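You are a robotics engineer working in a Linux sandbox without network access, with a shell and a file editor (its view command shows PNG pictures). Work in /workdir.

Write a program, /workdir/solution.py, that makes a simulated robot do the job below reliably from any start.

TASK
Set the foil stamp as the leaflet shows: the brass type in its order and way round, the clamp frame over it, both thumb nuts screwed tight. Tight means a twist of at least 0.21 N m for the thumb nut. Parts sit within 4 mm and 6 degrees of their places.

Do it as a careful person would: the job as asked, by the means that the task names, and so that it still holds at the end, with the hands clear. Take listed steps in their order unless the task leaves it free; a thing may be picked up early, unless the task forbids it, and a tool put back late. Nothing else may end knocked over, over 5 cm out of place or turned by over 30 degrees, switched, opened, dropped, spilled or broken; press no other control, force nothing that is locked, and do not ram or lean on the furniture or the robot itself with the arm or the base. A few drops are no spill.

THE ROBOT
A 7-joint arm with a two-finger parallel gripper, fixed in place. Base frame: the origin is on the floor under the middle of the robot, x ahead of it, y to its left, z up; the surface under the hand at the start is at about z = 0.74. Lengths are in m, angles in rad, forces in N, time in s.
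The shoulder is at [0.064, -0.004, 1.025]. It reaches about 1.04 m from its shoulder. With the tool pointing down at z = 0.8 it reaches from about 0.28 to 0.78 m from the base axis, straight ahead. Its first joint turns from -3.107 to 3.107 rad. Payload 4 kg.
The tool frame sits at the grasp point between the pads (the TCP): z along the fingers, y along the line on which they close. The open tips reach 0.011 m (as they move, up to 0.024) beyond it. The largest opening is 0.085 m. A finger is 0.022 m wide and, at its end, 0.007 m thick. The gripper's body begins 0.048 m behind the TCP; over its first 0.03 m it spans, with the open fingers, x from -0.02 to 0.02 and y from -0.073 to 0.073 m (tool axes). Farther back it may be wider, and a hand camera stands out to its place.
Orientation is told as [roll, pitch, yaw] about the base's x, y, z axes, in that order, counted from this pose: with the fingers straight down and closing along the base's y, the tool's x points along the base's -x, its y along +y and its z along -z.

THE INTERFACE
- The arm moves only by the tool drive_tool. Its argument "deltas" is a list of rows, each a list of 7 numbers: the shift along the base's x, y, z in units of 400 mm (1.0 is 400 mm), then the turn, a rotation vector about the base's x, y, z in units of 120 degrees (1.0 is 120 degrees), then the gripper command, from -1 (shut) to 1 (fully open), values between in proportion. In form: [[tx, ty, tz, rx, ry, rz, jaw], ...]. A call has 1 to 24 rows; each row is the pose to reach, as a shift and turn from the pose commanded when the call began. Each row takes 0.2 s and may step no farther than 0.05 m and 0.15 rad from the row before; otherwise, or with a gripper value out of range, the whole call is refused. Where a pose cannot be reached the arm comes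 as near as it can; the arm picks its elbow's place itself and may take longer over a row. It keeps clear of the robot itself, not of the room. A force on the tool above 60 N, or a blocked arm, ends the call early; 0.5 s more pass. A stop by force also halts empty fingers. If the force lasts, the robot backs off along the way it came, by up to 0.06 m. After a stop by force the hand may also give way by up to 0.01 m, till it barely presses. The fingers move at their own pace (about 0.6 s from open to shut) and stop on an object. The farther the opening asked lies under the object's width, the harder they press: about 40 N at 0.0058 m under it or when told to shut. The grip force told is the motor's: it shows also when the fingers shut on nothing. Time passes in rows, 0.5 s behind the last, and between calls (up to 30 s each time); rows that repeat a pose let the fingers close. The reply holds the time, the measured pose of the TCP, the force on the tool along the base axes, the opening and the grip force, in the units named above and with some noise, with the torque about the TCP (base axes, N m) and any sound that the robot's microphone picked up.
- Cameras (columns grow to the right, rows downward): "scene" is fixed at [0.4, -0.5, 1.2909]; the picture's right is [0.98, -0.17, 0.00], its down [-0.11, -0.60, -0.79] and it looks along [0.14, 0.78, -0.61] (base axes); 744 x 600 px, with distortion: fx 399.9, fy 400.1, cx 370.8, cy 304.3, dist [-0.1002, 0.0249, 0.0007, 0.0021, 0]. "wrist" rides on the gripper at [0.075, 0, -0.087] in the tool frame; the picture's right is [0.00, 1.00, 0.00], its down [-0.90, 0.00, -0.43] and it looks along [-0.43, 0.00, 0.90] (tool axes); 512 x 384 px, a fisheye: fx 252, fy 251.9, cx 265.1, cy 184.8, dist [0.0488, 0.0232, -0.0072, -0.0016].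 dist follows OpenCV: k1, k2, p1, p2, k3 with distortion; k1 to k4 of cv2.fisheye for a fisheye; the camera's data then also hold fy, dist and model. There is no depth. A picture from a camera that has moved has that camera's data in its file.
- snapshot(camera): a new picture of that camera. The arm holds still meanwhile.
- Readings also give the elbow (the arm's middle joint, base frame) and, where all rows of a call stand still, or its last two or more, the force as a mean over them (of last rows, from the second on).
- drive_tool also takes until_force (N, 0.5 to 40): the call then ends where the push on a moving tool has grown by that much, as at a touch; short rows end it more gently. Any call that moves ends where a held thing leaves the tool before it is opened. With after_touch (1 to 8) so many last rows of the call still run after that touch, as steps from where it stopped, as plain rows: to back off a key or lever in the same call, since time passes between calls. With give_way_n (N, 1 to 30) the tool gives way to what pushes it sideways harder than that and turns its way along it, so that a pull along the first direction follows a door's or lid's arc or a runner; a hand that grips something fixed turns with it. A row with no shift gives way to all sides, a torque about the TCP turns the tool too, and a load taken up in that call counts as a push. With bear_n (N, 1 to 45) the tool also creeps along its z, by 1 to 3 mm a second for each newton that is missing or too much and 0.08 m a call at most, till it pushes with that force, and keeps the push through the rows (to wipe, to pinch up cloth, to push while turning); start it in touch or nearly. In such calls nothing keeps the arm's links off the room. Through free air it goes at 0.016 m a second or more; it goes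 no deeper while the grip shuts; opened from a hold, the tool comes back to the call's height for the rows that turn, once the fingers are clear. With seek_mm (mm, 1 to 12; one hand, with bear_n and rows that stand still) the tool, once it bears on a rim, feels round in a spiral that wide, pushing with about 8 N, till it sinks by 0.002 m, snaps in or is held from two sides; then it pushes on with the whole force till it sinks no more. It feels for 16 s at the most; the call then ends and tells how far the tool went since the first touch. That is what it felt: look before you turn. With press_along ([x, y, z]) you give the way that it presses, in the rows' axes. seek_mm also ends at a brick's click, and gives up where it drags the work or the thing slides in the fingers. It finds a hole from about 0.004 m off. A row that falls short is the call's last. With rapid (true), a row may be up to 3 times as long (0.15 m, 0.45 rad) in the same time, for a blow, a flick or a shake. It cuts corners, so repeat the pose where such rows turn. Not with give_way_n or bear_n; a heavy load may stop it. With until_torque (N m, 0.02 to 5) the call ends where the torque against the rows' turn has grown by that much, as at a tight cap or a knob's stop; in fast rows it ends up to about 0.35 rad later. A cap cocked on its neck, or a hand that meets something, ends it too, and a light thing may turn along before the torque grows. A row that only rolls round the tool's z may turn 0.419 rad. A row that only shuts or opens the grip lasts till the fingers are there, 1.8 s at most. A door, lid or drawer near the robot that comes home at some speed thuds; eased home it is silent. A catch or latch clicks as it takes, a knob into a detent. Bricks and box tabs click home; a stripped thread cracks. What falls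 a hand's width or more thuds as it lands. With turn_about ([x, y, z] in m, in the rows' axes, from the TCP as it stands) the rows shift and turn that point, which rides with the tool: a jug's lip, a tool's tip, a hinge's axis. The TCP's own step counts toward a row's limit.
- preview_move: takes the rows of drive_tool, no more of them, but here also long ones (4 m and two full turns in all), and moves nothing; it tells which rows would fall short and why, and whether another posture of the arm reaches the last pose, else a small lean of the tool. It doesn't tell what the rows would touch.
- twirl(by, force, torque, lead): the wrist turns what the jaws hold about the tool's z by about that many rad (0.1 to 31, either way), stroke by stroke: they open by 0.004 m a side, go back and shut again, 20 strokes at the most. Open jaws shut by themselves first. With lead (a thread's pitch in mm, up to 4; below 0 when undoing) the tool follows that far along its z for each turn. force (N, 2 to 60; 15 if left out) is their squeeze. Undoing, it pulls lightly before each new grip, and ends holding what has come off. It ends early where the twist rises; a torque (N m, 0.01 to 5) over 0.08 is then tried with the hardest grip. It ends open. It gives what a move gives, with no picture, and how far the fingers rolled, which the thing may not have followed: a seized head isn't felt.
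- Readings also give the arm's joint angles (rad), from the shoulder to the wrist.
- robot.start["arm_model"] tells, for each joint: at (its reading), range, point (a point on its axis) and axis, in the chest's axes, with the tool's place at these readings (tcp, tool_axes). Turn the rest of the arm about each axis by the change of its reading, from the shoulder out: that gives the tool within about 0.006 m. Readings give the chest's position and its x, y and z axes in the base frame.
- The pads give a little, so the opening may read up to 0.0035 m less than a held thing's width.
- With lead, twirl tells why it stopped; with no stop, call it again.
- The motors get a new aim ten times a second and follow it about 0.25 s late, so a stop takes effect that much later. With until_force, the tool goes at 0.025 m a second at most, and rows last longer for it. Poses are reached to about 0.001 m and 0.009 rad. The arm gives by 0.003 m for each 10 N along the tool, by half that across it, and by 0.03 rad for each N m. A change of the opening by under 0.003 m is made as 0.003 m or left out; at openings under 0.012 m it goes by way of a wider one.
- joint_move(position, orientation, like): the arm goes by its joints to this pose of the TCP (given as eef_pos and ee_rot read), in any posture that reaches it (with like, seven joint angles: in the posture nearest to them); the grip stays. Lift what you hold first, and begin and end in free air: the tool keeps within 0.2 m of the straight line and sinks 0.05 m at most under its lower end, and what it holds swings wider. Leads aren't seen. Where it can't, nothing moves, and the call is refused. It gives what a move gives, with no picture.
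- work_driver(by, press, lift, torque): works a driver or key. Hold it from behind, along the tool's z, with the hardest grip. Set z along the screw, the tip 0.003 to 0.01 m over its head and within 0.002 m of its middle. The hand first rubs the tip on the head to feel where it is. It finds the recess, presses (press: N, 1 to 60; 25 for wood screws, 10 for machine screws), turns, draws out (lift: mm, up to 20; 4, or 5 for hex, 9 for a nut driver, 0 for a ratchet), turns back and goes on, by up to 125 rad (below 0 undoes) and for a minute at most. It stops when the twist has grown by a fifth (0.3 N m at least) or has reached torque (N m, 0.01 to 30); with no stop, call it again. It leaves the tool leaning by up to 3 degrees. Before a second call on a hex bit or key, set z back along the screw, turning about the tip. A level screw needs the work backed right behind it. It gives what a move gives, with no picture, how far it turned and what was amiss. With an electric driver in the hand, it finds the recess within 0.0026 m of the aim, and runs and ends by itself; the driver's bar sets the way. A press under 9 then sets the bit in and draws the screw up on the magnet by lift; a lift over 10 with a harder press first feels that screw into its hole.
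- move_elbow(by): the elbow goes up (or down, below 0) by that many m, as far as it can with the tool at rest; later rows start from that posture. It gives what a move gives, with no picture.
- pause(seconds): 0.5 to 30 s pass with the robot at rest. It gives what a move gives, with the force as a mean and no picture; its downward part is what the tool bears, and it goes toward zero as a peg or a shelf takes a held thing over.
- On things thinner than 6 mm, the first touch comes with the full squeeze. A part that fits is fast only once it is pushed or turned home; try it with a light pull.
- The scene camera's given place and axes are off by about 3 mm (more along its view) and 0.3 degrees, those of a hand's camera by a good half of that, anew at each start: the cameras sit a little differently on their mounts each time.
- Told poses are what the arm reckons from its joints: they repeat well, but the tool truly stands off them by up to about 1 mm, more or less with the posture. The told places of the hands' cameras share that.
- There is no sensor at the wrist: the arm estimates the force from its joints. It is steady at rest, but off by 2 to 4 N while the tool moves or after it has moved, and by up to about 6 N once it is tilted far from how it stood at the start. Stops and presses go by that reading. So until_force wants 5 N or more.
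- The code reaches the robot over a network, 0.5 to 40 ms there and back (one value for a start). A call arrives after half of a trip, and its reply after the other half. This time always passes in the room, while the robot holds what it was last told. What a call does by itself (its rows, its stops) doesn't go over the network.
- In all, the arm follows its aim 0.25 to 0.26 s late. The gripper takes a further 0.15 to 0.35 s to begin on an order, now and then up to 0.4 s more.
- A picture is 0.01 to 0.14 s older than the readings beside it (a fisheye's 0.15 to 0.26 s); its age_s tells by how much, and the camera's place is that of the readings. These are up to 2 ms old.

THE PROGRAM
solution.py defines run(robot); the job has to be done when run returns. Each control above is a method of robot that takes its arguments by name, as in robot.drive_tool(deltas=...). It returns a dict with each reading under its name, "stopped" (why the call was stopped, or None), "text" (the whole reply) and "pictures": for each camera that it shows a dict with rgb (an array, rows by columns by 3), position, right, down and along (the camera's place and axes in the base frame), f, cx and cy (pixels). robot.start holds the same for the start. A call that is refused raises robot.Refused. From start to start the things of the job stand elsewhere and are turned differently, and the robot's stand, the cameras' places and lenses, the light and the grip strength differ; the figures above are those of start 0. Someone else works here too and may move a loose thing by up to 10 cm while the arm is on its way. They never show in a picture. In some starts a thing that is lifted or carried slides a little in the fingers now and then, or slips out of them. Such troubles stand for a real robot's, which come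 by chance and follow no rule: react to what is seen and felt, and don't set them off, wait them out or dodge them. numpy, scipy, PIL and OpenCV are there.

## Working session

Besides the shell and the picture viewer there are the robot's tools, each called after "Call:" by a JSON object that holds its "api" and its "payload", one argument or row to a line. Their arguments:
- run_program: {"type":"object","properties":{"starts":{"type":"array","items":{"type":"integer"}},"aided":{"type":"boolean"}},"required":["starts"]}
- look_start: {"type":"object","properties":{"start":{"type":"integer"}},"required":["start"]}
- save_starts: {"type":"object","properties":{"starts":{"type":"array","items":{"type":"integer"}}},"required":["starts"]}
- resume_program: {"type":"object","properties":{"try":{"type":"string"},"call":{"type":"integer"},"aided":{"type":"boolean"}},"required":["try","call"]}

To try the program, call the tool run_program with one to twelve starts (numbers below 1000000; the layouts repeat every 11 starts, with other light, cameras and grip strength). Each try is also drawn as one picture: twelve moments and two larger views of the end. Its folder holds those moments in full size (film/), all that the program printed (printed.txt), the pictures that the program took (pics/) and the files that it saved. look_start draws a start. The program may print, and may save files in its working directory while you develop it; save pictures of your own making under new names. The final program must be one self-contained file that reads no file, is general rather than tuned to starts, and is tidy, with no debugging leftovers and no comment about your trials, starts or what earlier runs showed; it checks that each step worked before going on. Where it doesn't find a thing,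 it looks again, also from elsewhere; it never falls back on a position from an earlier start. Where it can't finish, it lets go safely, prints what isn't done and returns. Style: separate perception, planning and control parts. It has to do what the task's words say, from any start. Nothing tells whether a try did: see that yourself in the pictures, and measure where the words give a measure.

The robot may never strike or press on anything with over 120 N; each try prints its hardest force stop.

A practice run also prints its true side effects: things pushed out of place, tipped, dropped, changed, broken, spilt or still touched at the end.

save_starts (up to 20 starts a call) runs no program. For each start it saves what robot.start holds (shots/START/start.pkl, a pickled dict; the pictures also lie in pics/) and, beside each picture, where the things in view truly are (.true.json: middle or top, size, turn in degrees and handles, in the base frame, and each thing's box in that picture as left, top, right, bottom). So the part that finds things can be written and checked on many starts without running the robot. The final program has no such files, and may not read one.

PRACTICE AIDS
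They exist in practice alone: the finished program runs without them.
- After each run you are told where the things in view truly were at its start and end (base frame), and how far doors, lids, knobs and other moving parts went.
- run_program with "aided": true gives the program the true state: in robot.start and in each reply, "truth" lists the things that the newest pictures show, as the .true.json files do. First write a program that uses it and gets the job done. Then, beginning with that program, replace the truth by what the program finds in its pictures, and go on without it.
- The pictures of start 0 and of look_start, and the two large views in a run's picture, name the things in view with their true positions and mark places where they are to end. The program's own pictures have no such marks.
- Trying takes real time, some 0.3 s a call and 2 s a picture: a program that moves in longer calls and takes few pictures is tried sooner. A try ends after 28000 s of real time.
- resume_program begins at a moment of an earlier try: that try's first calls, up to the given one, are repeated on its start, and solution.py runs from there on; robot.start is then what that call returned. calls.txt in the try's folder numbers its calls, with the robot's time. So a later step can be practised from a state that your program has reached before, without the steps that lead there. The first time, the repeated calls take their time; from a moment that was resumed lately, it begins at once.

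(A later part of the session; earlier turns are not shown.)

```bash
cd /workdir && cat src/20_models.py && wc src/*
```

```text
# ======================================================================================================
# Models of the things and of the hand
# ======================================================================================================

TABLE_Z = 0.74
MAT_SIZE = (0.70, 0.30, 0.008)
MAT_Z = TABLE_Z + MAT_SIZE[2]

# A type's own axes: origin under its foot, x along the row, y towards the letter's top, z out of its face.
# The leaflet sets the types from the holder's +x end on, with the red stripe on the holder's -y side.
WORD = ("B", "A", "K", "E", "R", "Y", "heart")
TYPE_WIDTH = {"B": 0.0195, "A": 0.0256, "K": 0.0224, "E": 0.0180, "R": 0.0207, "Y": 0.0237, "heart": 0.0266}
FLANGE_LENGTH, FLANGE_HEIGHT = 0.033, 0.004
BODY_LENGTH, BODY_HEIGHT, LETTER_HEIGHT, TYPE_HEIGHT = 0.024, 0.0213, 0.023, 0.024

# The ways a type can rest: on its foot, on a side, on flange and shoulder, on its face.
LIES = (Z * 0, Y * np.pi / 2, X * np.radians(104), X * np.pi)

# Outlines of the mirrored letters as x, y pairs in tenths of a millimetre; later rings are counters.
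#GLYPHS

HOLDER_SIZE = (0.280, 0.060, 0.013)
POCKET_LENGTH, POCKET_WIDTH, POCKET_FLOOR = 0.160, 0.0344, 0.008
STUD_X, STUD_RADIUS, STUD_TOP = 0.120, 0.004, 0.030
FRAME_SIZE = (0.272, 0.048, 0.0054)
WINDOW_LENGTH, WINDOW_WIDTH, FRAME_HOLE_RADIUS = 0.163, 0.027, 0.0046
NUT_RADIUS, NUT_HOLE_RADIUS, NUT_HEIGHT = 0.0138, 0.0042, 0.0124

MAX_OPENING, FINGER_HALF_WIDTH = 0.085, 0.011


class Shape:
    """A rigid thing: boxes that fill it, and points on its edges with the edges' directions."""

    def __init__(self, boxes, edges, marking=()):
        self.boxes = np.array(boxes)
        lines = list(edges) + list(marking)
        self.points = np.vstack([points for points, _ in lines])
        self.tangents = np.vstack([tangents for _, tangents in lines])
        # A marking lies on a face that looks along z, with its brighter side to the left of its edges.
        self.is_marking = np.arange(len(self.points)) >= sum(len(points) for points, _ in edges)
        self.hull = np.vstack([box_edge_points(one, 0.006) for one in self.boxes])
        self.size = np.ptp(self.hull, axis=0)
        self.centre = self.hull.min(axis=0) + self.size / 2


@dataclass(eq=False)
class Thing:
    """A thing on the table. `looks` counts the close looks it has had, `sure` whether its pose fits the pictures."""
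    name: str
    shape: Shape
    pose: Pose
    sure: bool = False
    looks: int = 0

    @property
    def centre(self):
        return self.pose(self.shape.centre)


def line(a, b, spacing, inset=0.0015):
    a, b = np.array(a, float), np.array(b, float)
    length = norm(b - a)
    count = max(1, round((length - 2 * inset) / spacing))
    along = length / 2 + (np.arange(count) - (count - 1) / 2) * spacing
    return a + along[:, None] * unit(b - a), np.tile(unit(b - a), (count, 1))


def rectangle(length, width, z, spacing):
    corners = [(length / 2 * i, width / 2 * j, z) for i, j in ((1, 1), (-1, 1), (-1, -1), (1, -1))]
    return [line(corners[i - 1], corners[i], spacing if i % 2 else min(spacing, width / 9)) for i in range(4)]


def circle(x, z, radius, count):
    ways = np.array([heading(TAU * i / count) for i in range(count)])
    return ways * radius + (x, 0, z), np.cross(Z, ways)


def rim_boxes(size, length, width, low):
    """Four boxes round a rectangular opening."""
    side, end = (size[1] - width) / 4, (size[0] - length) / 4
    return ([box(size[0] / 2, side, low, size[2], y=s * (width / 2 + side)) for s in (-1, 1)]
            + [box(end, size[1] / 2, low, size[2], x=s * (length / 2 + end)) for s in (-1, 1)])


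def glyph_rings(letter):
    return [np.array(ring.split(), float).reshape(-1, 2) * 1e-4 for ring in GLYPHS[letter]]


def glyph_covers(letter, points):
    """How much of each point of the type's face the letter covers, from 0 to 1, with a soft edge."""
    depth = [[cv2.pointPolygonTest((ring * 1e3).astype(np.float32), (1e3 * x, 1e3 * y), True) for x, y in points]
             for ring in glyph_rings(letter)]
    depth = np.min([depth[0]] + [np.negative(counter) for counter in depth[1:]], axis=0)
    return np.clip(0.5 + depth / 1.4, 0, 1)


def type_shape(width, letter=None):
    w, flange, body = np.array([width, FLANGE_LENGTH, BODY_LENGTH]) / 2 - 0.0002
    edges = rectangle(2 * w, 2 * body, BODY_HEIGHT, 0.002) + rectangle(2 * w, 2 * flange, 0, 0.002)
    for s in (-1, 1):
        edges.append(line((-w, s * flange, FLANGE_HEIGHT), (w, s * flange, FLANGE_HEIGHT), 0.003))
        for x in (-w, w):
            edges += [line((x, s * body, FLANGE_HEIGHT), (x, s * body, BODY_HEIGHT), 0.002),
                      line((x, s * body, FLANGE_HEIGHT), (x, s * flange, FLANGE_HEIGHT), 0.0015, 0.0008),
                      line((x, s * flange, 0), (x, s * flange, FLANGE_HEIGHT), 0.0015, 0.0008)]
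    marking = [line((*ring[i - 1], LETTER_HEIGHT), (*ring[i], LETTER_HEIGHT), 0.0012, 0.0005)
               for ring in (glyph_rings(letter) if letter else []) for i in range(len(ring))]
    return Shape([box(w, flange, 0, FLANGE_HEIGHT), box(w, body, 0, BODY_HEIGHT)], edges, marking)


def nut_shape():
    slabs = [box(NUT_RADIUS * np.cos(a), NUT_RADIUS * np.sin(a), 0, NUT_HEIGHT) for a in np.radians([15, 35, 55, 75])]
    rims = [circle(0, z, NUT_RADIUS, 36) for z in (0, NUT_HEIGHT)]
    hole, along = circle(0, NUT_HEIGHT, NUT_HOLE_RADIUS, 24)
    return Shape(slabs, rims, [(hole, -along)])


TYPES = {letter: type_shape(width, letter) for letter, width in TYPE_WIDTH.items()}
BLANKS = {letter: type_shape(width) for letter, width in TYPE_WIDTH.items()}
NUT = nut_shape()
MAT = Shape([box(MAT_SIZE[0] / 2, MAT_SIZE[1] / 2, -MAT_SIZE[2], 0)], rectangle(*MAT_SIZE[:2], 0, 0.012))
HOLDER = Shape(
    [box(HOLDER_SIZE[0] / 2, HOLDER_SIZE[1] / 2, 0, POCKET_FLOOR)]
    + rim_boxes(HOLDER_SIZE, POCKET_LENGTH, POCKET_WIDTH, 0)
    + [box(STUD_RADIUS, STUD_RADIUS, 0, STUD_TOP, x=s * STUD_X) for s in (-1, 1)],
    rectangle(*HOLDER_SIZE, 0.005) + rectangle(POCKET_LENGTH, POCKET_WIDTH, HOLDER_SIZE[2], 0.005))
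FRAME = Shape(
    rim_boxes(FRAME_SIZE, WINDOW_LENGTH, WINDOW_WIDTH, 0),
    [edge for z in (0, FRAME_SIZE[2])
     for edge in rectangle(*FRAME_SIZE[:2], z, 0.005) + rectangle(WINDOW_LENGTH, WINDOW_WIDTH, z, 0.005)]
    + [circle(s * STUD_X, FRAME_SIZE[2], FRAME_HOLE_RADIUS, 14) for s in (-1, 1)])


def tip_reach(opening):
    """How far the finger tips stand beyond the TCP."""
    return float(np.interp(opening, [0, 0.024, 0.036, 0.048, 0.060, 0.085],
                           [0.0235, 0.0232, 0.0223, 0.0209, 0.0183, 0.0118]))


def finger_boxes(opening):
    """Fingers, links and palm in the tool frame."""
    tip, pad = tip_reach(opening), opening / 2
    boxes = [box(0.02, 0.073, -0.100, -0.048)]
    for s in (-1, 1):
        boxes += [box(FINGER_HALF_WIDTH, 0.0037, tip - 0.038, tip, y=s * (pad + 0.0037)),
                  box(FINGER_HALF_WIDTH, 0.0065, tip - 0.038, tip - 0.017, y=s * (pad + 0.0065)),
                  box(0.0195, 0.017, -0.048, tip - 0.037, y=s * (pad + 0.014))]
    return boxes


def hand_boxes(opening):
    """The whole hand with its wrist, its camera and the other fittings."""
    return finger_boxes(opening) + [box(0.040, 0.040, -0.30, -0.095), box(0.020, 0.016, -0.115, -0.080, x=0.080),
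                                    box(0.013, 0.022, -0.120, -0.080, x=-0.043),
                                    box(0.024, 0.047, -0.165, -0.133, x=0.060)]


  149   566  4577 src/10_geometry.py
  158  1015  7460 src/20_models.py
  178  1008  8953 src/30_camera.py
  356  2166 18728 src/40_finding.py
  217  1384 10877 src/50_planning.py
   62   261  2860 src/70_control.py
   12   238   986 src/glyphs.txt
 1132  6638 54441 total
```

```bash
cd /workdir && cat src/30_camera.py
```

```text
# ======================================================================================================
# Perception
# ======================================================================================================

class HandCamera:
    """Where the hand's camera sits: as the robot tells it, and the correction found by calibration."""

    def __init__(self):
        self.correction = Pose()
        self.mounts = []

    def picture(self, data, tool, opening):
        u, _, vt = np.linalg.svd(np.array([data["right"], data["down"], data["along"]], float).T)
        told = Pose(data["position"], u @ vt)
        self.mounts.append(tool.inverse() @ told)
        first = self.mounts[0]
        mount = first.stepped(np.median([first.step_to(other) for other in self.mounts], axis=0))
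        return Picture(data, told, told @ mount.inverse(), opening, self)

    @property
    def mount(self):
        return self.mounts[0] @ self.correction


class Picture:
    """One fisheye picture, with the places of camera and tool at which it was taken."""

    def __init__(self, data, told, tool, opening, camera):
        self.told, self.tool, self.opening, self.camera = told, tool, opening, camera
        self.focal = np.array([data["f"], data.get("fy", data["f"])])
        self.centre = np.array([data["cx"], data["cy"]])
        self.dist = np.array(data["dist"], float)
        self.rgb = np.asarray(data["rgb"], np.float32)
        self.grey = self.rgb @ np.float32([0.45, 0.45, 0.1])
        # Logarithms of the colours, balanced so that the brightest quarter of the picture is grey.
        self.logs = np.log(cv2.GaussianBlur(self.rgb, (0, 0), 0.9) + 6)
        bright = np.median(self.logs[self.grey >= np.percentile(self.grey, 75)], axis=0)
        self.logs -= bright - bright.mean()

    @property
    def pose(self):
        return self.told @ self.camera.correction

    @property
    def eye(self):
        return self.pose.p

    def project(self, points):
        local = self.pose.local(points)
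        radius = norm(local[..., :2]) + 1e-12
        angle = np.arctan2(radius, local[..., 2])
        bent = angle * np.polyval(np.r_[self.dist[3::-1], 1], np.minimum(angle, 1.5) ** 2)
        return local[..., :2] * (bent / radius)[..., None] * self.focal + self.centre

    def sees(self, points, grow=0.002):
        """Whether each point is in the picture and not behind the fingers."""
        pixels = self.project(points)
        size = np.array(self.rgb.shape[1::-1])
        seen = ((pixels > 3) & (pixels < size - 4)).all(axis=1) & (norm(pixels - self.centre) < 0.535 * size[0])
        seen[seen] = ~hidden(self.tool.local(points[seen]), self.tool.local(self.eye),
                             finger_boxes(self.opening), grow)
        return seen

    def sample(self, image, points):
        """Values of an image of this picture at a two-dimensional array of points."""
        return cv2.remap(image, self.project(points).astype(np.float32), None, cv2.INTER_LINEAR)


def plane_grid(pose, half_x, half_y, spacing):
    """Points on the x-y plane of a pose; columns run along its x, rows along its y."""
    xs, ys = (np.arange(-round(half / spacing), round(half / spacing) + 1) * spacing for half in (half_x, half_y))
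    return pose(np.stack([*np.meshgrid(xs, ys), np.zeros((len(ys), len(xs)))], axis=-1))


# ---- Fitting a shape's edges to pictures -------------------------------------------------------------

@dataclass
class EdgeMatch:
    """Edge points found in a picture: pixels moved per metre of shift, and pixels to the seen edge."""
    points: np.ndarray
    slopes: np.ndarray
    offsets: np.ndarray
    weights: np.ndarray
    expected: int


def match_edges(picture, shape, pose, reach, cover=()):
    """Look across each visible edge, up to `reach` pixels, for the step in colour."""
    eye = pose.local(picture.eye)
    facing = unit(eye - shape.points)[:, 2] > 0.2
    points = pose(shape.points)
    visible = np.where(shape.is_marking, facing, ~hidden(shape.points, eye, shape.boxes)) & picture.sees(points, 0.0007)
    for other in cover:
        visible &= ~hidden(other.pose.local(points), other.pose.local(picture.eye), other.shape.boxes, 0.001)
    points, marking = points[visible], shape.is_marking[visible]
    if not len(points):
        return EdgeMatch(points, points, np.zeros(0), np.zeros(0), 0)
    pixels = picture.project(points)
    motion = np.stack([(picture.project(points + 1e-5 * axis) - pixels) / 1e-5 for axis in (X, Y, Z)], axis=2)
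    along = unit(np.einsum("nij,nj->ni", motion, shape.tangents[visible] @ pose.R.T))
    across = np.c_[along[:, 1], -along[:, 0]]

    steps = np.arange(-reach - 2, reach + 2.01, 0.25)
    lines = pixels[:, None] + steps[None, :, None] * across[:, None]
    profile = np.mean([cv2.remap(picture.rgb, (lines + side * along[:, None]).astype(np.float32), None, cv2.INTER_CUBIC)
                       for side in (-0.8, 0, 0.8)], axis=0)
    change = 4 * ndimage.gaussian_filter1d(profile, 2.5, axis=1, order=1)
    strength = np.where(marking[:, None], change.sum(axis=2) / np.sqrt(3), norm(change))
    inner = strength[:, 1:-1]
    peaks = (inner >= strength[:, :-2]) & (inner > strength[:, 2:]) & (np.abs(steps[1:-1]) <= reach)
    merit = peaks * np.sqrt(np.maximum(inner, 0)) * np.exp(-0.5 * (steps[1:-1] / (0.8 * reach)) ** 2)
    rows, best = np.arange(len(points)), merit.argmax(axis=1) + 1
    before, peak, after = (strength[rows, best + i] for i in (-1, 0, 1))
    offsets = steps[best] + 0.125 * (before - after) / np.minimum(before - 2 * peak + after, -1e-6)
    found = (merit.max(axis=1) > 0) & (peak > 2.5)
    weights = np.clip(peak / 9, 0, 1) * np.where(marking, 2.0, 1.0)
    return EdgeMatch(points[found], np.einsum("ni,nij->nj", across, motion)[found], offsets[found], weights[found],
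                     len(points))


def pose_jacobian(match, pose):
    slopes = match.slopes @ pose.R
    return np.c_[slopes, np.cross(pose.local(match.points), slopes)]


def robust_step(jacobian, offsets, weights, scale, stiffness, pull):
    """The step that best explains the offsets, outliers aside, against springs that draw it towards `pull`."""
    step = np.zeros(jacobian.shape[1])
    for width in (4 * scale, 2 * scale, scale, scale, scale):
        weighted = jacobian.T * (weights / (1 + ((offsets - jacobian @ step) / width) ** 2))
        step = np.linalg.solve(weighted @ jacobian + np.diag(stiffness), weighted @ offsets + stiffness * pull)
    return step


FREE = (0.01, 0.01, 0.01, 0.5, 0.5, 0.5)
LEVEL = (0.01, 0.01, 0.01, 1e-5, 1e-5, 0.5)
ON_PLANE = (0.01, 0.01, 1e-6, 1e-5, 1e-5, 0.5)


def refine(shape, pose, pictures, reaches=(4, 3, 2, 1.5), slack=FREE, cover=()):
    """Fit a pose to the pictures. `slack` is how freely it moves along and about each of its own axes."""
    start = pose
    for reach in reaches:
        matches = [match_edges(picture, shape, pose, reach, cover) for picture in pictures]
        pose = pose.stepped(robust_step(
            np.vstack([pose_jacobian(match, pose) for match in matches]),
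            np.concatenate([match.offsets for match in matches]), np.concatenate([match.weights for match in matches]),
            max(0.4, reach / 5), 1 / np.square(slack), pose.step_to(start)))
    return pose


def edge_support(shape, pose, pictures, cover=(), blur=0.9):
    """The share of the visible edge points that lie on an edge in the pictures, give or take `blur` pixels."""
    matches = [match_edges(picture, shape, pose, 2.2 * blur, cover) for picture in pictures]
    on_edge = sum((np.minimum(m.weights, 1) * np.exp(-0.5 * (m.offsets / blur) ** 2)).sum() for m in matches)
    return on_edge / max(sum(match.expected for match in matches), 30)


def calibrate(camera, things, pictures, reaches):
    """Fit the camera's correction together with the places of things that lie level."""
    slack = np.r_[[0.003] * 3, [0.002] * 3, np.tile(LEVEL, len(things))]
    for reach in reaches:
        blocks, matches = [], []
        for picture, (i, thing) in itertools.product(pictures, enumerate(things)):
            match = match_edges(picture, thing.shape, thing.pose, reach)
            block = np.zeros((len(match.points), len(slack)))
            block[:, :6] = -pose_jacobian(match, picture.pose)
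            block[:, 6 * i + 6:6 * i + 12] = pose_jacobian(match, thing.pose)
            blocks.append(block)
            matches.append(match)
        step = robust_step(np.vstack(blocks), np.concatenate([match.offsets for match in matches]),
                           0.1 * np.concatenate([match.weights for match in matches]), max(0.5, reach / 5),
                           1 / slack ** 2, np.r_[camera.correction.step_to(Pose()), np.zeros(6 * len(things))])
        camera.correction = camera.correction.stepped(step[:6])
        for i, thing in enumerate(things):
            thing.pose = thing.pose.stepped(step[6 * i + 6:6 * i + 12]).levelled()
```

```bash
cd /workdir && cat src/40_finding.py
```

```text
# ---- Finding things in a top view of the table -------------------------------------------------------

WORK_AREA = ((0.24, -0.68), (0.92, 0.68))


class TopView:
    """The pictures laid onto a level plane over the table, each point taken mostly from the steepest view."""

    def __init__(self, pictures, z, spacing=0.002):
        eyes = np.array([picture.eye for picture in pictures])
        reach = 1.6 * (eyes[:, 2].max() - z)
        low, high = np.clip([eyes[:, :2].min(axis=0) - reach, eyes[:, :2].max(axis=0) + reach], *WORK_AREA)
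        self.points, self.spacing = plane_grid(Pose((*(low + high) / 2, z)), *(high - low) / 2, spacing), spacing
        total, weights = np.zeros(self.points.shape), np.zeros(self.points.shape[:2])
        self.steepness = np.zeros_like(weights)
        for picture in pictures:
            steep = unit(picture.eye - self.points)[..., 2]
            seen = steep > 0.5
            seen[seen] = picture.sees(self.points[seen], 0.005)
            weight = steep[seen] ** 40
            total[seen] += picture.sample(picture.logs, self.points)[seen] * weight[:, None]
            weights[seen] += weight
            self.steepness = np.maximum(self.steepness, seen * steep)
        self.seen = weights > 0
        nearest = ndimage.distance_transform_edt(~self.seen, return_distances=False, return_indices=True)
        self.logs = (total / np.maximum(weights, 1e-30)[..., None])[tuple(nearest)]

    def at(self, image, points):
        index = np.round((np.asarray(points) - self.points[0, 0])[..., 1::-1] / self.spacing).astype(int)
        return image[tuple(np.clip(index, 0, np.array(image.shape[:2]) - 1).T)]

    def peaks(self, image, least, apart):
        """The local maxima of an image as points, the highest first."""
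        found = (image == ndimage.maximum_filter(image, 7)) & (image > least)
        result = []
        for point in self.points[found][np.argsort(-image[found])]:
            if all(norm(point - other) > apart for other in result):
                result.append(point)
        return result


def outline_matches(view, shape, z, count):
    """Level poses at which the shape's outline meets edges that run its way. The shape looks alike turned half round."""
    gradient = sum(way * ndimage.gaussian_filter(view.logs, (0.7, 0.7, 0), order)
                   for way, order in ((1, (0, 1, 0)), (1j, (1, 0, 0))))
    edges = (gradient ** 2).sum(axis=2)
    edges = edges / (np.abs(edges) + 0.06 ** 2) * ndimage.binary_erosion(view.seen, iterations=2)
    size = [fft.next_fast_len(side + 20) for side in edges.shape]
    spectrum = fft.fft2(ndimage.gaussian_filter(edges, 0.8).astype(np.complex64), size)
    best, best_yaw = np.zeros(edges.shape), np.zeros(edges.shape)
    for yaw in np.arange(0, np.pi, 2 * view.spacing / np.abs(shape.points).max()):
        pose, template = flat_pose((0, 0, 0), yaw), np.zeros(size, np.complex64)
        index = np.round(pose(shape.points)[:, 1::-1] / view.spacing).astype(int)
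        template[tuple(index.T)] = -(pose(shape.tangents) @ (1, 1j, 0)) ** 2
        score = fft.ifft2(spectrum * fft.fft2(template).conj()).real[:len(best), :best.shape[1]]
        best_yaw[score > best], best = yaw, np.maximum(best, score)
    return [flat_pose((*p[:2], z), view.at(best_yaw, p)) for p in view.peaks(best, 0, 0.008)[:count]]


def colour_at(pictures, points):
    """Logarithms of the colour at points, from each picture that sees them."""
    return np.vstack([np.zeros((0, 3))] + [one.sample(one.logs, points[None])[0, one.sees(points)] for one in pictures])


def find_mat(pictures):
    poses = [refine(MAT, pose, pictures, (10, 6, 3), ON_PLANE)
             for pose in outline_matches(TopView(pictures, MAT_Z, 0.005), MAT, MAT_Z, 3)]
    support, pose = best_of((edge_support(MAT, pose, pictures, blur=3), pose) for pose in poses)
    if support < 0.4:
        return None
    return Thing("mat", MAT, pose if pose.R[:, 1] @ pose.p > 0 else pose.stepped(HALF_TURN), True)


def stripe_redness(pose, pictures):
    """How much redder the middle of the holder's -y side is than its top."""
    stripe, top = (colour_at(pictures, pose(line((-0.04, y, z), (0.04, y, z), 0.004)[0])) @ (1, -1, 0)
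                   for y, z in ((-HOLDER_SIZE[1] / 2 - 0.0005, 0.006), (-0.022, HOLDER_SIZE[2])))
    return np.percentile(stripe, 85) - np.median(top) if len(stripe) and len(top) else 0.0


def find_holder(pictures):
    found = []
    for pose in outline_matches(TopView(pictures, MAT_Z + HOLDER_SIZE[2], 0.003), HOLDER, MAT_Z, 8):
        pose = refine(HOLDER, pose, pictures, (5, 3, 2), ON_PLANE)
        redness, pose = best_of((stripe_redness(one, pictures), one) for one in (pose, pose.stepped(HALF_TURN)))
        found.append((edge_support(HOLDER, pose, pictures, blur=1.5) * (redness > 0.12), pose))
    support, pose = best_of(found)
    return Thing("holder", HOLDER, pose, True) if support > 0.3 else None


def frame_darkness(pose, pictures):
    """How much darker the frame's ends are than what lies beside them."""
    xs = np.r_[np.arange(0.088, 0.112, 0.004), -np.arange(0.088, 0.112, 0.004)]
    on, beside = (colour_at(pictures, pose([(x, s * y, FRAME_SIZE[2]) for x in xs for s in (-1, 1)])) for y in (0.014, 0.042))
    return np.median(beside) - np.median(on) if len(on) and len(beside) else 0.0


def find_frame(pictures):
    z = MAT_Z + 0.006
    poses = [refine(FRAME, pose, pictures, (5, 3, 2), LEVEL)
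             for pose in outline_matches(TopView(pictures, z + FRAME_SIZE[2], 0.003), FRAME, z, 8)]
    support, pose = best_of((edge_support(FRAME, pose, pictures, blur=1.5) * (frame_darkness(pose, pictures) > 0.15), pose)
                            for pose in poses)
    return Thing("frame", FRAME, pose, True) if support > 0.3 else None


# ---- The small parts ---------------------------------------------------------------------------------

def is_brass(logs):
    return logs[..., 1] - logs[..., 2] > 0.17


def brass_spots(view):
    """The middles of patches of brass that are about as large as a type."""
    brass = is_brass(view.logs) & view.seen
    labels, _ = ndimage.label(brass)
    brass &= (np.bincount(labels.ravel()) * view.spacing ** 2 < 0.005)[labels]
    return view.peaks(ndimage.gaussian_filter(brass * 1.0, 0.008 / view.spacing), 0.55, 0.022)


def hole_contrast(logs, spacing):
    """How much darker each spot of a top view is than an even, grey ring round it."""
    grey = ndimage.gaussian_filter(logs.mean(axis=2), 0.0012 / spacing)
    ring = np.array([np.roll(grey, np.round(heading(TAU * i / 10)[:2] * 0.008 / spacing).astype(int), (0, 1))
                     for i in range(10)])
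    colourless = ndimage.uniform_filter(is_brass(logs) * 1.0, round(0.014 / spacing)) < 0.3
    return (ring.min(axis=0) - grey - 0.5 * np.ptp(ring, axis=0)) * colourless


def nut_spots(picture):
    """Where dark holes show in a picture."""
    view = TopView([picture], MAT_Z + NUT_HEIGHT - 0.004)
    return view.peaks(hole_contrast(view.logs, view.spacing) * (view.steepness > 0.68), 0.1, 0.022)


def best_views(pictures, point, count=3):
    """The pictures that show the surroundings of a point best."""
    ring = point + np.array([heading(TAU * i / 8) * 0.013 for i in range(8)])
    clear = [picture for picture in pictures if picture.sees(ring, 0).all() and unit(picture.eye - point)[2] > 0.55]
    return sorted(clear, key=lambda picture: norm(picture.eye - point) / unit(picture.eye - point)[2])[:count]


@cache
def letter_template(letter):
    face = plane_grid(Pose(), TYPE_WIDTH[letter] / 2 - 0.001, BODY_LENGTH / 2, 0.001)
    return glyph_covers(letter, face.reshape(-1, 3)[:, :2]).reshape(face.shape[:2]).astype(np.float32)


def read_letter(pictures, spot, letters):
    """Guesses at the letter that faces upward near a spot, the best first: score, letter and the type's pose."""
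    guesses = dict.fromkeys(letters, (-1.0, None, None))
    for lift, yaw in itertools.product((0, 0.004, 0.008, 0.016, 0.022), np.radians(np.arange(0, 360, 10))):
        grid = plane_grid(flat_pose((*spot[:2], TABLE_Z + lift + LETTER_HEIGHT), yaw), 0.027, 0.027, 0.001)
        images = [picture.sample(picture.grey, grid) for picture in pictures]
        for letter in letters:
            template = letter_template(letter)
            score = sum(cv2.matchTemplate(image, template, cv2.TM_CCOEFF_NORMED) for image in images) / len(images)
            _, peak, _, (column, row) = cv2.minMaxLoc(score)
            if peak > guesses[letter][0]:
                face = grid[row + len(template) // 2, column + template.shape[1] // 2]
                guesses[letter] = peak, letter, flat_pose(face - Z * LETTER_HEIGHT, yaw)
    return sorted(guesses.values(), key=lambda guess: -guess[0])


def letter_match(letter, pose, pictures):
    """The correlation between a letter and what the pictures show on the face of a type at this pose."""
    template = letter_template(letter)
    grid = plane_grid(pose @ Pose(Z * LETTER_HEIGHT), template.shape[1] // 2 * 0.001, len(template) // 2 * 0.001, 0.001)
    scores = []
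    for picture in pictures:
        seen = picture.sees(grid.reshape(-1, 3), 0)
        if seen.mean() > 0.6 and unit(pose.local(picture.eye))[2] > 0.3:
            scores.append(np.corrcoef(picture.sample(picture.grey, grid).ravel()[seen], template.ravel()[seen])[0, 1])
    return float(np.mean(scores)) if scores else 0.0


def resting(shape, rotation, spot, z):
    """The pose in which a shape with this rotation lies on a level surface with its middle over a spot."""
    return Pose(np.r_[spot[:2] - (rotation @ shape.centre)[:2], z - (shape.hull @ rotation[2]).min()], rotation)


def silhouette_overlap(shape, pose, picture, brass):
    """Intersection over union of a shape's silhouette and a mask of the picture."""
    drawn = np.zeros(brass.shape, np.uint8)
    for one in shape.boxes:
        corners = picture.project(pose(list(itertools.product(*one.T))))
        cv2.fillConvexPoly(drawn, cv2.convexHull(np.round(8 * corners).astype(np.int32)), 1, shift=3)
    return np.count_nonzero(drawn & brass) / max(np.count_nonzero(drawn | brass), 1)


@dataclass
class Ground:
    """The height of the surface at a spot, and whether nothing is near that a part could lean on."""
    z: float
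    even: bool


def leaning(pose, height, angles):
    """The pose itself, and tipped to all sides about the point at this height on its axis."""
    leans = [Z * 0] + [heading(TAU * i / 8) * angle for angle in angles for i in range(8)]
    return [pose @ Pose(Z * height, turn(lean)) @ Pose(-Z * height) for lean in leans]


def stood_level(shape, pose, pictures, ground):
    """The pose made exact if the thing stands flat on the table or the mat."""
    z = ground.z if ground.even else min((TABLE_Z, MAT_Z), key=lambda level: abs(level - pose.p[2]))
    if not ground.even and (pose.tilt > (0.2 if shape is NUT else 0.13) or abs(pose.p[2] - z) > 0.004):
        return pose
    return refine(shape, flat_pose((*pose.p[:2], z), pose.yaw), pictures, (3, 2, 1.5), ON_PLANE)


def fit_blank(pictures, spot, letters, ground):
    """Fit a type whose letter does not show, by its silhouette."""
    masks = []
    for picture in pictures:
        labels, _ = ndimage.label(is_brass(picture.logs))
        columns, rows = picture.project(plane_grid(Pose(spot), 0.006, 0.006, 0.002)).astype(int).reshape(-1, 2).T
        near = labels[rows.clip(0, len(labels) - 1), columns.clip(0, labels.shape[1] - 1)]
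        masks.append((labels == max(np.bincount(near, near > 0).argmax(), 1)).astype(np.uint8))

    def overlap(shape, pose):
        return np.mean([silhouette_overlap(shape, pose, *pair) for pair in zip(pictures, masks)])

    middling = BLANKS[sorted(letters, key=TYPE_WIDTH.get)[len(letters) // 2]]
    rests = [turn(Z * yaw) @ turn(lie) for yaw in np.radians(np.arange(0, 360, 12)) for lie in LIES]
    rests.sort(key=lambda rest: -overlap(middling, resting(middling, rest, spot, ground.z)))

    def fit(shape, start):
        pose = refine(shape, start, pictures, (6, 4, 3, 2, 2))
        return overlap(shape, pose) * edge_support(shape, pose, pictures), (shape, pose)

    _, (_, rough) = best_of(fit(middling, resting(middling, rest, spot, ground.z)) for rest in rests[:12])
    quality, (shape, pose) = best_of(fit(BLANKS[letter], rough) for letter in letters)
    return Thing("brass", shape, pose, quality > 0.4 and pose.tilt > 0.5)


def fit_type(pictures, spot, letters, ground):
    """Fit a type near a spot: by its letter if that faces upward, else by its silhouette."""
    fits = []
    for _, letter, guess in read_letter(pictures, spot, letters)[:2]:
        for start in leaning(guess, LETTER_HEIGHT, [] if ground.even else [0.3]):
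            pose = refine(TYPES[letter], start, pictures, (4, 3, 2, 2))
            quality = letter_match(letter, pose, pictures) + edge_support(TYPES[letter], pose, pictures)
            fits.append((quality, (letter, pose)))
    _, (letter, pose) = best_of(fits)
    if letter_match(letter, pose, pictures) < 0.78:
        return fit_blank(pictures, spot, letters, ground)
    return Thing(letter, TYPES[letter], stood_level(TYPES[letter], pose, pictures, ground), True)


def fit_nut(pictures, spot, ground):
    """Fit a nut, level or leaning, round the dark hole near a spot."""
    def holes():
        for z in TABLE_Z + NUT_HEIGHT + np.arange(0, 0.036, 0.004):
            grid = plane_grid(Pose((*spot[:2], z)), 0.022, 0.022, 0.001)
            contrast = sum(hole_contrast(picture.sample(picture.logs, grid), 0.001) for picture in pictures)[8:-8, 8:-8]
            yield contrast.max(), grid[8:-8, 8:-8].reshape(-1, 3)[contrast.argmax()]

    _, hole = best_of(holes())
    poses = [refine(NUT, start, pictures, (4, 3, 2, 2), FREE if start.tilt else LEVEL)
             for start in leaning(Pose(hole - Z * NUT_HEIGHT), NUT_HEIGHT, [] if ground.even else [0.35, 0.7])]
    quality, pose = best_of((edge_support(NUT, pose, pictures) - 0.05 * (pose.tilt > 0.01), pose) for pose in poses)
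    return Thing("nut", NUT, stood_level(NUT, pose, pictures, ground), quality > 0.48)


# ---- What is known of the table ----------------------------------------------------------------------

class Scene:
    """The mat and the holder, the parts that lie about, and the parts fitted, by their poses on the holder."""

    def __init__(self, mat, holder, frame):
        self.mat, self.holder = mat, holder
        self.loose, self.fitted = [frame], []

    @property
    def fitted_things(self):
        return [Thing(part.name, part.shape, self.holder.pose @ part.pose) for part in self.fitted]

    @property
    def things(self):
        return [self.mat, self.holder] + self.loose + self.fitted_things

    @property
    def unset_letters(self):
        return [letter for letter in WORD if letter not in [part.name for part in self.fitted]]

    def beyond_mat(self, point):
        """How far a point lies outside the mat's outline, below zero on the mat."""
        return (np.abs(self.mat.pose.local(point)[..., :2]) - np.array(MAT_SIZE[:2]) / 2).max(axis=-1)

    def ground(self, point):
        beyond = self.beyond_mat(point)
        props = [self.holder] + [thing for thing in self.loose if thing.name == "frame"]
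        near = any((np.abs(thing.pose.local(point)[:2]) < thing.shape.size[:2] / 2 + 0.026).all() for thing in props)
        return Ground(MAT_Z if beyond < 0 else TABLE_Z, not near and not -0.006 < beyond < 0.028)

    def could_be_new(self, kind, spot):
        """Whether a spot lies in the work area and is not explained by something already known."""
        if self.beyond_mat(spot) > 0.24 or self.mat.pose.local(spot)[1] > MAT_SIZE[1] / 2 + 0.02:
            return False
        for thing in self.loose + self.fitted_things + [self.holder]:
            if thing.name not in ("frame", "holder"):
                if norm((thing.centre - spot)[:2]) < 0.021:
                    return False
            elif kind == "nut" and norm(np.abs(thing.pose.local(spot)[:2]) - (STUD_X, 0)) < 0.012:
                return False
        return kind == "nut" or bool(self.unset_letters)

    def update(self, pictures):
        """Forget the small parts that the pictures show to be gone, and note those that are new."""
        view = TopView(pictures, MAT_Z + TYPE_HEIGHT / 2)
        spots = [("brass", spot) for spot in brass_spots(view)]
        spots += [("nut", spot) for picture in pictures for spot in nut_spots(picture)]
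        in_sight = ndimage.minimum_filter(view.steepness, 15, mode="constant") > 0.78
        self.loose = [thing for thing in self.loose if thing.name == "frame" or not view.at(in_sight, thing.centre)
                      or any((kind == "nut") == (thing.name == "nut") and norm((spot - thing.centre)[:2]) < 0.016
                             for kind, spot in spots)]
        for kind, spot in spots:
            views = best_views(pictures, spot, 1)
            if views and self.could_be_new(kind, spot):
                self.loose.append(self.first_guess(kind, spot, views))

    def first_guess(self, kind, spot, pictures):
        standing = Pose((*spot[:2], self.ground(spot).z))
        if kind == "nut":
            return Thing("nut", NUT, standing)
        score, letter, pose = read_letter(pictures, spot, self.unset_letters)[0]
        if score < 0.65:
            return Thing("brass", BLANKS["heart"], standing)
        return Thing(letter, TYPES[letter], Pose(standing.p + (pose.p - spot) * (0.5, 0.5, 0), pose.R))

    def inspect(self, point, pictures):
        """Fit the small parts round a point to close pictures of it."""
        self.update(pictures)
        for thing in self.loose:
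            views = best_views(pictures, thing.centre, 4)
            if thing.name == "frame" or norm((thing.centre - point)[:2]) > 0.065 or len(views) < 2:
                continue
            if thing.name == "nut":
                fit = fit_nut(views, thing.centre, self.ground(thing.centre))
            else:
                fit = fit_type(views, thing.centre, self.unset_letters or WORD, self.ground(thing.centre))
            thing.name, thing.sure = fit.name, fit.sure
            if fit.sure:
                thing.shape, thing.pose = fit.shape, fit.pose

    def track_holder(self, pictures, cover=()):
        """Follow small movements of the holder. Tells whether it is still there."""
        cover = list(cover) + self.loose + self.fitted_things
        pose = refine(HOLDER, self.holder.pose, pictures, (5, 3, 2, 1.5), (0.002, 0.01, 1e-6, 1e-5, 1e-5, 0.05), cover)
        if edge_support(HOLDER, pose, pictures, cover) < 0.4:
            return False
        self.holder.pose = pose
        return True
```

```bash
cd /workdir && cat src/50_planning.py src/70_control.py
```

```text
# ======================================================================================================
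# Planning
# ======================================================================================================

TRAVEL_Z = 0.83
HOVER = 0.038


class Kinematics:
    """The arm with its elbow straight above the line from shoulder to wrist."""

    def __init__(self, start):
        model, chest = start["arm_model"], np.array(start["chest position"])
        points = np.array(model["point"]) + chest
        self.shoulder = np.r_[points[0, :2], points[1, 2]]
        self.upper, self.fore = norm(points[3] - points[1]), norm(points[5] - points[3])
        self.hand = norm(model["tcp"] + chest - points[5])

    def posture(self, tool):
        along = tool.R[:, 2]
        wrist = tool.p - self.hand * along - self.shoulder
        azimuth = np.arctan2(wrist[1], wrist[0])
        elbow = np.arccos(np.clip((wrist @ wrist - self.upper ** 2 - self.fore ** 2) / (2 * self.upper * self.fore), -1, 1))
        lift = angle_between(wrist, Z) - np.arctan2(self.fore * np.sin(elbow), self.upper + self.fore * np.cos(elbow))
        elbow_axis = heading(azimuth + np.pi / 2)
        forearm = turn(elbow_axis * (lift + elbow)) @ Z
        wrist_axis = unit(np.cross(forearm, along))
        return np.array([azimuth, lift, 0, elbow, angle_about(-forearm, elbow_axis, wrist_axis),
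                         angle_between(forearm, along), angle_about(-along, -wrist_axis, tool.R[:, 1])])

    def ease(self, tool):
        """How far the joints stay from their limits and from stretched postures; below zero is out of reach."""
        _, _, _, elbow, twist, bend, roll = self.posture(tool)
        return min(elbow - 0.3, 2.47 - elbow, 2.2 - abs(twist), bend - 0.1, 1.92 - bend, 2.7 - abs(roll))

    def outward(self, point):
        return unit((point - self.shoulder) * (1, 1, 0))

    def swing(self, start, joints, end, stride):
        """Poses from one to another in a straight line, turning the way round that the last joint can go."""
        ends = []
        for tool, angles in ((start, joints), (end, self.posture(end))):
            level = Pose(tool.p, tool.R @ TOOL_DOWN)
            roll = angles[6] + np.pi + self.posture(tool)[0]
            ends.append(np.r_[tool.p, turn_onto(Z, level.R[:, 2]), roll + wrap(level.yaw - roll)])
        change = ends[1] - ends[0]
        rows = int(max(norm(change[:3]) / stride, (norm(change[3:6]) + abs(change[6])) / 0.125)) + 1
        return [Pose(v[:3], turn(v[3:6]) @ turn(Z * v[6]) @ TOOL_DOWN) for v in np.linspace(*ends, rows + 1)[1:]]


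def straight(start, end, stride):
    """Poses from one to another in a straight line with the shortest turn."""
    step = start.step_to(end)
    rows = int(max(norm(step[:3]) / stride, norm(step[3:]) / 0.125)) + 1
    return [start.stepped(step * (i + 1) / rows) for i in range(rows)]


def viewpoint(mount, target, distance, yaw, pitch=0.0, lean=(0, 0, 0)):
    """The tool pose from which the camera looks straight at a point."""
    rotation = turn(lean) @ turn(Z * yaw) @ turn(Y * pitch) @ TOOL_DOWN
    return Pose(target - rotation @ mount(Z * distance), rotation)


@dataclass
class Grasp:
    """The tool's pose in the axes of the thing it holds, the width between the pads, and the opening before."""
    hold: Pose
    width: float
    opening: float


def make_grasp(tip, closing, lean, width, play=0.012):
    """A grasp with the finger tips at `tip`, coming down the thing's z or leaning about the closing line."""
    along = turn(closing * lean) @ -Z
    hold = Pose(tip - along * tip_reach(width), np.c_[np.cross(closing, along), closing, along])
    return Grasp(hold, width, width + play)


@cache
def hand_points(opening):
    return np.vstack([box_edge_points(one, 0.007) for one in hand_boxes(opening)])


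def hand_gap(tool, opening, thing):
    """The distance between the hand and a thing."""
    boxes, points = hand_boxes(opening), thing.pose.local(tool(hand_points(opening)))
    points = points[(np.abs(points - thing.shape.centre) < thing.shape.size / 2 + 0.02).all(axis=1)]
    hull = tool.local(thing.pose(thing.shape.hull))
    return min(box_distance(points, thing.shape.boxes).min(initial=0.02),
               box_distance(hull[norm(hull) < 0.17], boxes).min(initial=0.02))


@cache
def direct_grasps(name):
    """The grasps with which a part can go straight to its place."""
    if name == "frame":
        return [make_grasp(Z * 0, side * Y, 0, FRAME_SIZE[1]) for side in (1, -1)]
    if name == "nut":
        return [make_grasp(Z * 0.003, heading(TAU * i / 12), 0, 2 * NUT_RADIUS) for i in range(12)]
    if name not in WORD:
        return []
    # The pads stay behind the side of the type that meets its neighbour.
    tip = np.array([min(0, TYPE_WIDTH[name] / 2 - FINGER_HALF_WIDTH - 0.0015), 0, 0.0085])
    return [make_grasp(tip, side * Y, 0, BODY_LENGTH, play) for side in (1, -1) for play in (0.012, 0.008)]


@cache
def all_grasps(shape):
    """Grasps of a type or nut from every side that leave the rest of it clear, each with how deep it takes hold."""
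    if shape is NUT:
        closings, raises = [(heading(TAU * i / 12), 2 * NUT_RADIUS) for i in range(12)], [0]
        leans = np.arange(-54, 55, 9)
    else:
        closings = [(side * axis, width) for side in (1, -1) for axis, width in ((Y, BODY_LENGTH), (X, shape.size[0]))]
        leans, raises = np.arange(-180, 180, 9), [0.002, 0.004, 0.006]
    thing, grasps = Thing("", shape, Pose()), []
    for (closing, width), lean, depth in itertools.product(closings, np.radians(leans), (0.005, 0.002, -0.001)):
        for raised in raises:
            grasp = make_grasp(shape.centre + (turn(closing * lean) @ -Z) * depth + Z * raised, closing, lean, width)
            if all(hand_gap(back_off(grasp.hold, back), width + 0.004, thing) > 0.0012 for back in (0, 0.01, 0.02)):
                grasps.append((depth, grasp))
                break
    return grasps


def back_off(tool, distance):
    return tool.shifted(-distance * tool.R[:, 2])


def lean_of(tool):
    return angle_between(tool.R[:, 2], -Z)


class Planner:
    """Chooses viewpoints, grasps and resting places that the arm reaches without touching anything else."""

    def __init__(self, kinematics, camera, scene):
        self.kinematics, self.camera, self.scene = kinematics, camera, scene

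    def ease(self, tool):
        """The arm's ease at a pose and on the way to it."""
        hover = back_off(tool, HOVER)
        return min(self.kinematics.ease(pose.shifted(Z * lift)) for pose in (tool, hover)
                   for lift in (0, max(0, TRAVEL_Z - pose.p[2])))

    def clearance(self, tool, opening, skip=None):
        """The hand's distance from the table, the leaflet that leans behind the mat, and all things but one."""
        points = tool(hand_points(opening))
        x, y, z = self.scene.mat.pose.local(points).T
        leaflet = np.maximum((MAT_SIZE[1] / 2 + 0.008 - y) * 0.82 + (z + MAT_SIZE[2]) * 0.57, np.abs(x) - 0.29)
        near = [thing for thing in self.scene.things
                if thing is not skip and norm(thing.centre - tool.p) < 0.15 + norm(thing.shape.size) / 2]
        return min([points[:, 2].min() - TABLE_Z, leaflet.min()] + [hand_gap(tool, opening, thing) for thing in near])

    def view(self, point, roll, distance=0.15):
        """A pose for a close picture of a point, with the hand rolled so far from the outward direction."""
        outward = self.kinematics.outward(point)
        for far, lean in itertools.product((distance, distance + 0.04), (0, 0.12, -0.12, 0.24, 0.36, 0.48)):
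            tool = viewpoint(self.camera.mount, point, far, np.arctan2(outward[1], outward[0]) + roll,
                             lean=lean * np.cross(outward, Z))
            if self.ease(tool) > 0.08 and self.clearance(tool, MAX_OPENING) > 0.012:
                return tool
        return None

    def merit(self, grasp, pose, skip):
        """How safely the hand can be at a grasp of a thing at this pose; zero if it cannot."""
        tool = pose @ grasp.hold
        ease = self.ease(tool) if lean_of(tool) < 0.96 else 0
        if ease <= 0:
            return 0
        clear = min(self.clearance(tool, grasp.opening, skip), self.clearance(back_off(tool, 0.02), grasp.opening, skip))
        if clear < 0.0018:
            return 0
        return min(clear / 0.005, 1) + min(ease / 0.4, 1) + 30 * (grasp.opening - grasp.width)

    def direct_grasp(self, thing):
        merit, grasp = best_of((self.merit(grasp, thing.pose, thing), grasp) for grasp in direct_grasps(thing.name))
        return grasp if merit > 0 else None

    def free_spots(self, near, skip):
        """Places on the mat with room round them and within easy reach, the best first."""
        spots = plane_grid(self.scene.mat.pose, MAT_SIZE[0] / 2 - 0.04, MAT_SIZE[1] / 2 - 0.04, 0.02).reshape(-1, 3)
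        room = np.min([box_distance(thing.pose.local(spots + Z * 0.006), thing.shape.boxes)
                       for thing in self.scene.things[1:] if thing is not skip], axis=0)
        reach = norm((spots - self.kinematics.shoulder)[:, :2])
        cost = 8 * np.maximum(0.06 - room, 0) + 3 * np.maximum(reach - 0.56, 0) + 0.4 * norm(spots - near)
        return [spots[i] for i in np.argsort(cost) if room[i] > 0.034]

    def rest_for(self, shape, grasp, lie, near, skip=None):
        """Where a thing held with this grasp can be set down in this way of lying."""
        if lean_of(Pose(R=turn(lie) @ grasp.hold.R)) > 0.9:
            return None
        for spot in self.free_spots(near, skip)[:12:3]:
            inward = -self.kinematics.outward(spot)
            rests = [resting(shape, turn(Z * TAU * i / 12) @ turn(lie), spot, MAT_Z) for i in range(12)]
            # A type left lying is easiest to stand up next if its face does not look away from the robot.
            merit, rest = best_of((self.merit(grasp, rest, skip), rest) for rest in rests if rest.R[:, 2] @ inward > -0.1)
            if merit > 0:
                return rest
        return None

    def restaging(self, thing):
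        """A grasp and a free place that leave a part upright or, failing that, on its side."""
        picks = []
        for depth, grasp in all_grasps(thing.shape):
            merit = self.merit(grasp, thing.pose, thing)
            if merit > 0:
                picks.append((merit + 150 * depth - lean_of(thing.pose @ grasp.hold) ** 2, grasp))
        for lie in [Z * 0] if thing.shape is NUT else [Z * 0, Y * np.pi / 2, -Y * np.pi / 2]:
            picks.sort(key=lambda pick: lean_of(Pose(R=turn(lie) @ pick[1].hold.R)) ** 2 - pick[0])
            for _, grasp in picks:
                rest = self.rest_for(thing.shape, grasp, lie, thing.centre, thing)
                if rest is not None:
                    return grasp, rest
        return None


# ======================================================================================================
# Control
# ======================================================================================================

class Arm:
    """Moves of the arm and the gripper. Every move starts from the measured pose."""

    def __init__(self, robot):
        self.robot, self.reading = robot, robot.start
        self.kinematics, self.camera = Kinematics(robot.start), HandCamera()
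        self.opening = MAX_OPENING
        self.camera.picture(robot.start["pictures"]["wrist"], self.pose, self.gap)

    @property
    def pose(self):
        return Pose(self.reading["eef_pos"], Rotation.from_euler("xyz", self.reading["ee_rot"]).as_matrix() @ TOOL_DOWN)

    @property
    def gap(self):
        return self.reading["finger_gap"]

    def picture(self):
        return self.camera.picture(self.robot.snapshot(camera="wrist")["pictures"]["wrist"], self.pose, self.gap)

    def drive(self, path, **options):
        """Run through the poses, a row each. Tells whether it went on to the end without a stop."""
        origin, jaw = self.pose, 2 * min(self.opening / MAX_OPENING, 1) - 1
        for first in range(0, len(path), 16):
            rows = [np.r_[(pose.p - origin.p) / 0.4, turn_vector(pose.R @ origin.R.T) / np.radians(120), jaw].tolist()
                    for pose in path[first:first + 16]]
            self.reading = self.robot.drive_tool(deltas=rows, **options)
            origin = path[first + len(rows) - 1]
            if self.reading["stopped"]:
                return False
        return True

    def line(self, target, stride=0.02, **options):
        return self.drive(straight(self.pose, target, stride), **options)

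    def shift(self, shift, stride=0.02, **options):
        return self.line(self.pose.shifted(shift), stride, **options)

    def set_opening(self, opening):
        self.opening = opening
        self.drive([self.pose])

    def travel(self, target, stride=0.04):
        """Up to a safe height, across, and down to the target."""
        start = self.pose
        height = max(start.p[2], target.p[2], TRAVEL_Z)
        above_start, above_target = (pose.shifted(Z * (height - pose.p[2])) for pose in (start, target))
        across = self.kinematics.swing(above_start, self.reading["joint angles"], above_target, stride)
        return self.drive(straight(start, above_start, 0.03) + across + straight(above_target, target, 0.03) + [target])

    def settle(self, target, back, tolerance=0.0003):
        """Close in on a pose, each time from the same side, so that the joints' friction acts alike."""
        for _ in range(4):
            self.drive([target.shifted(back)] * 2 + [target.shifted(back / 2), target, target])
            if norm((self.pose.p - target.p)[:2]) < tolerance:
                break
```

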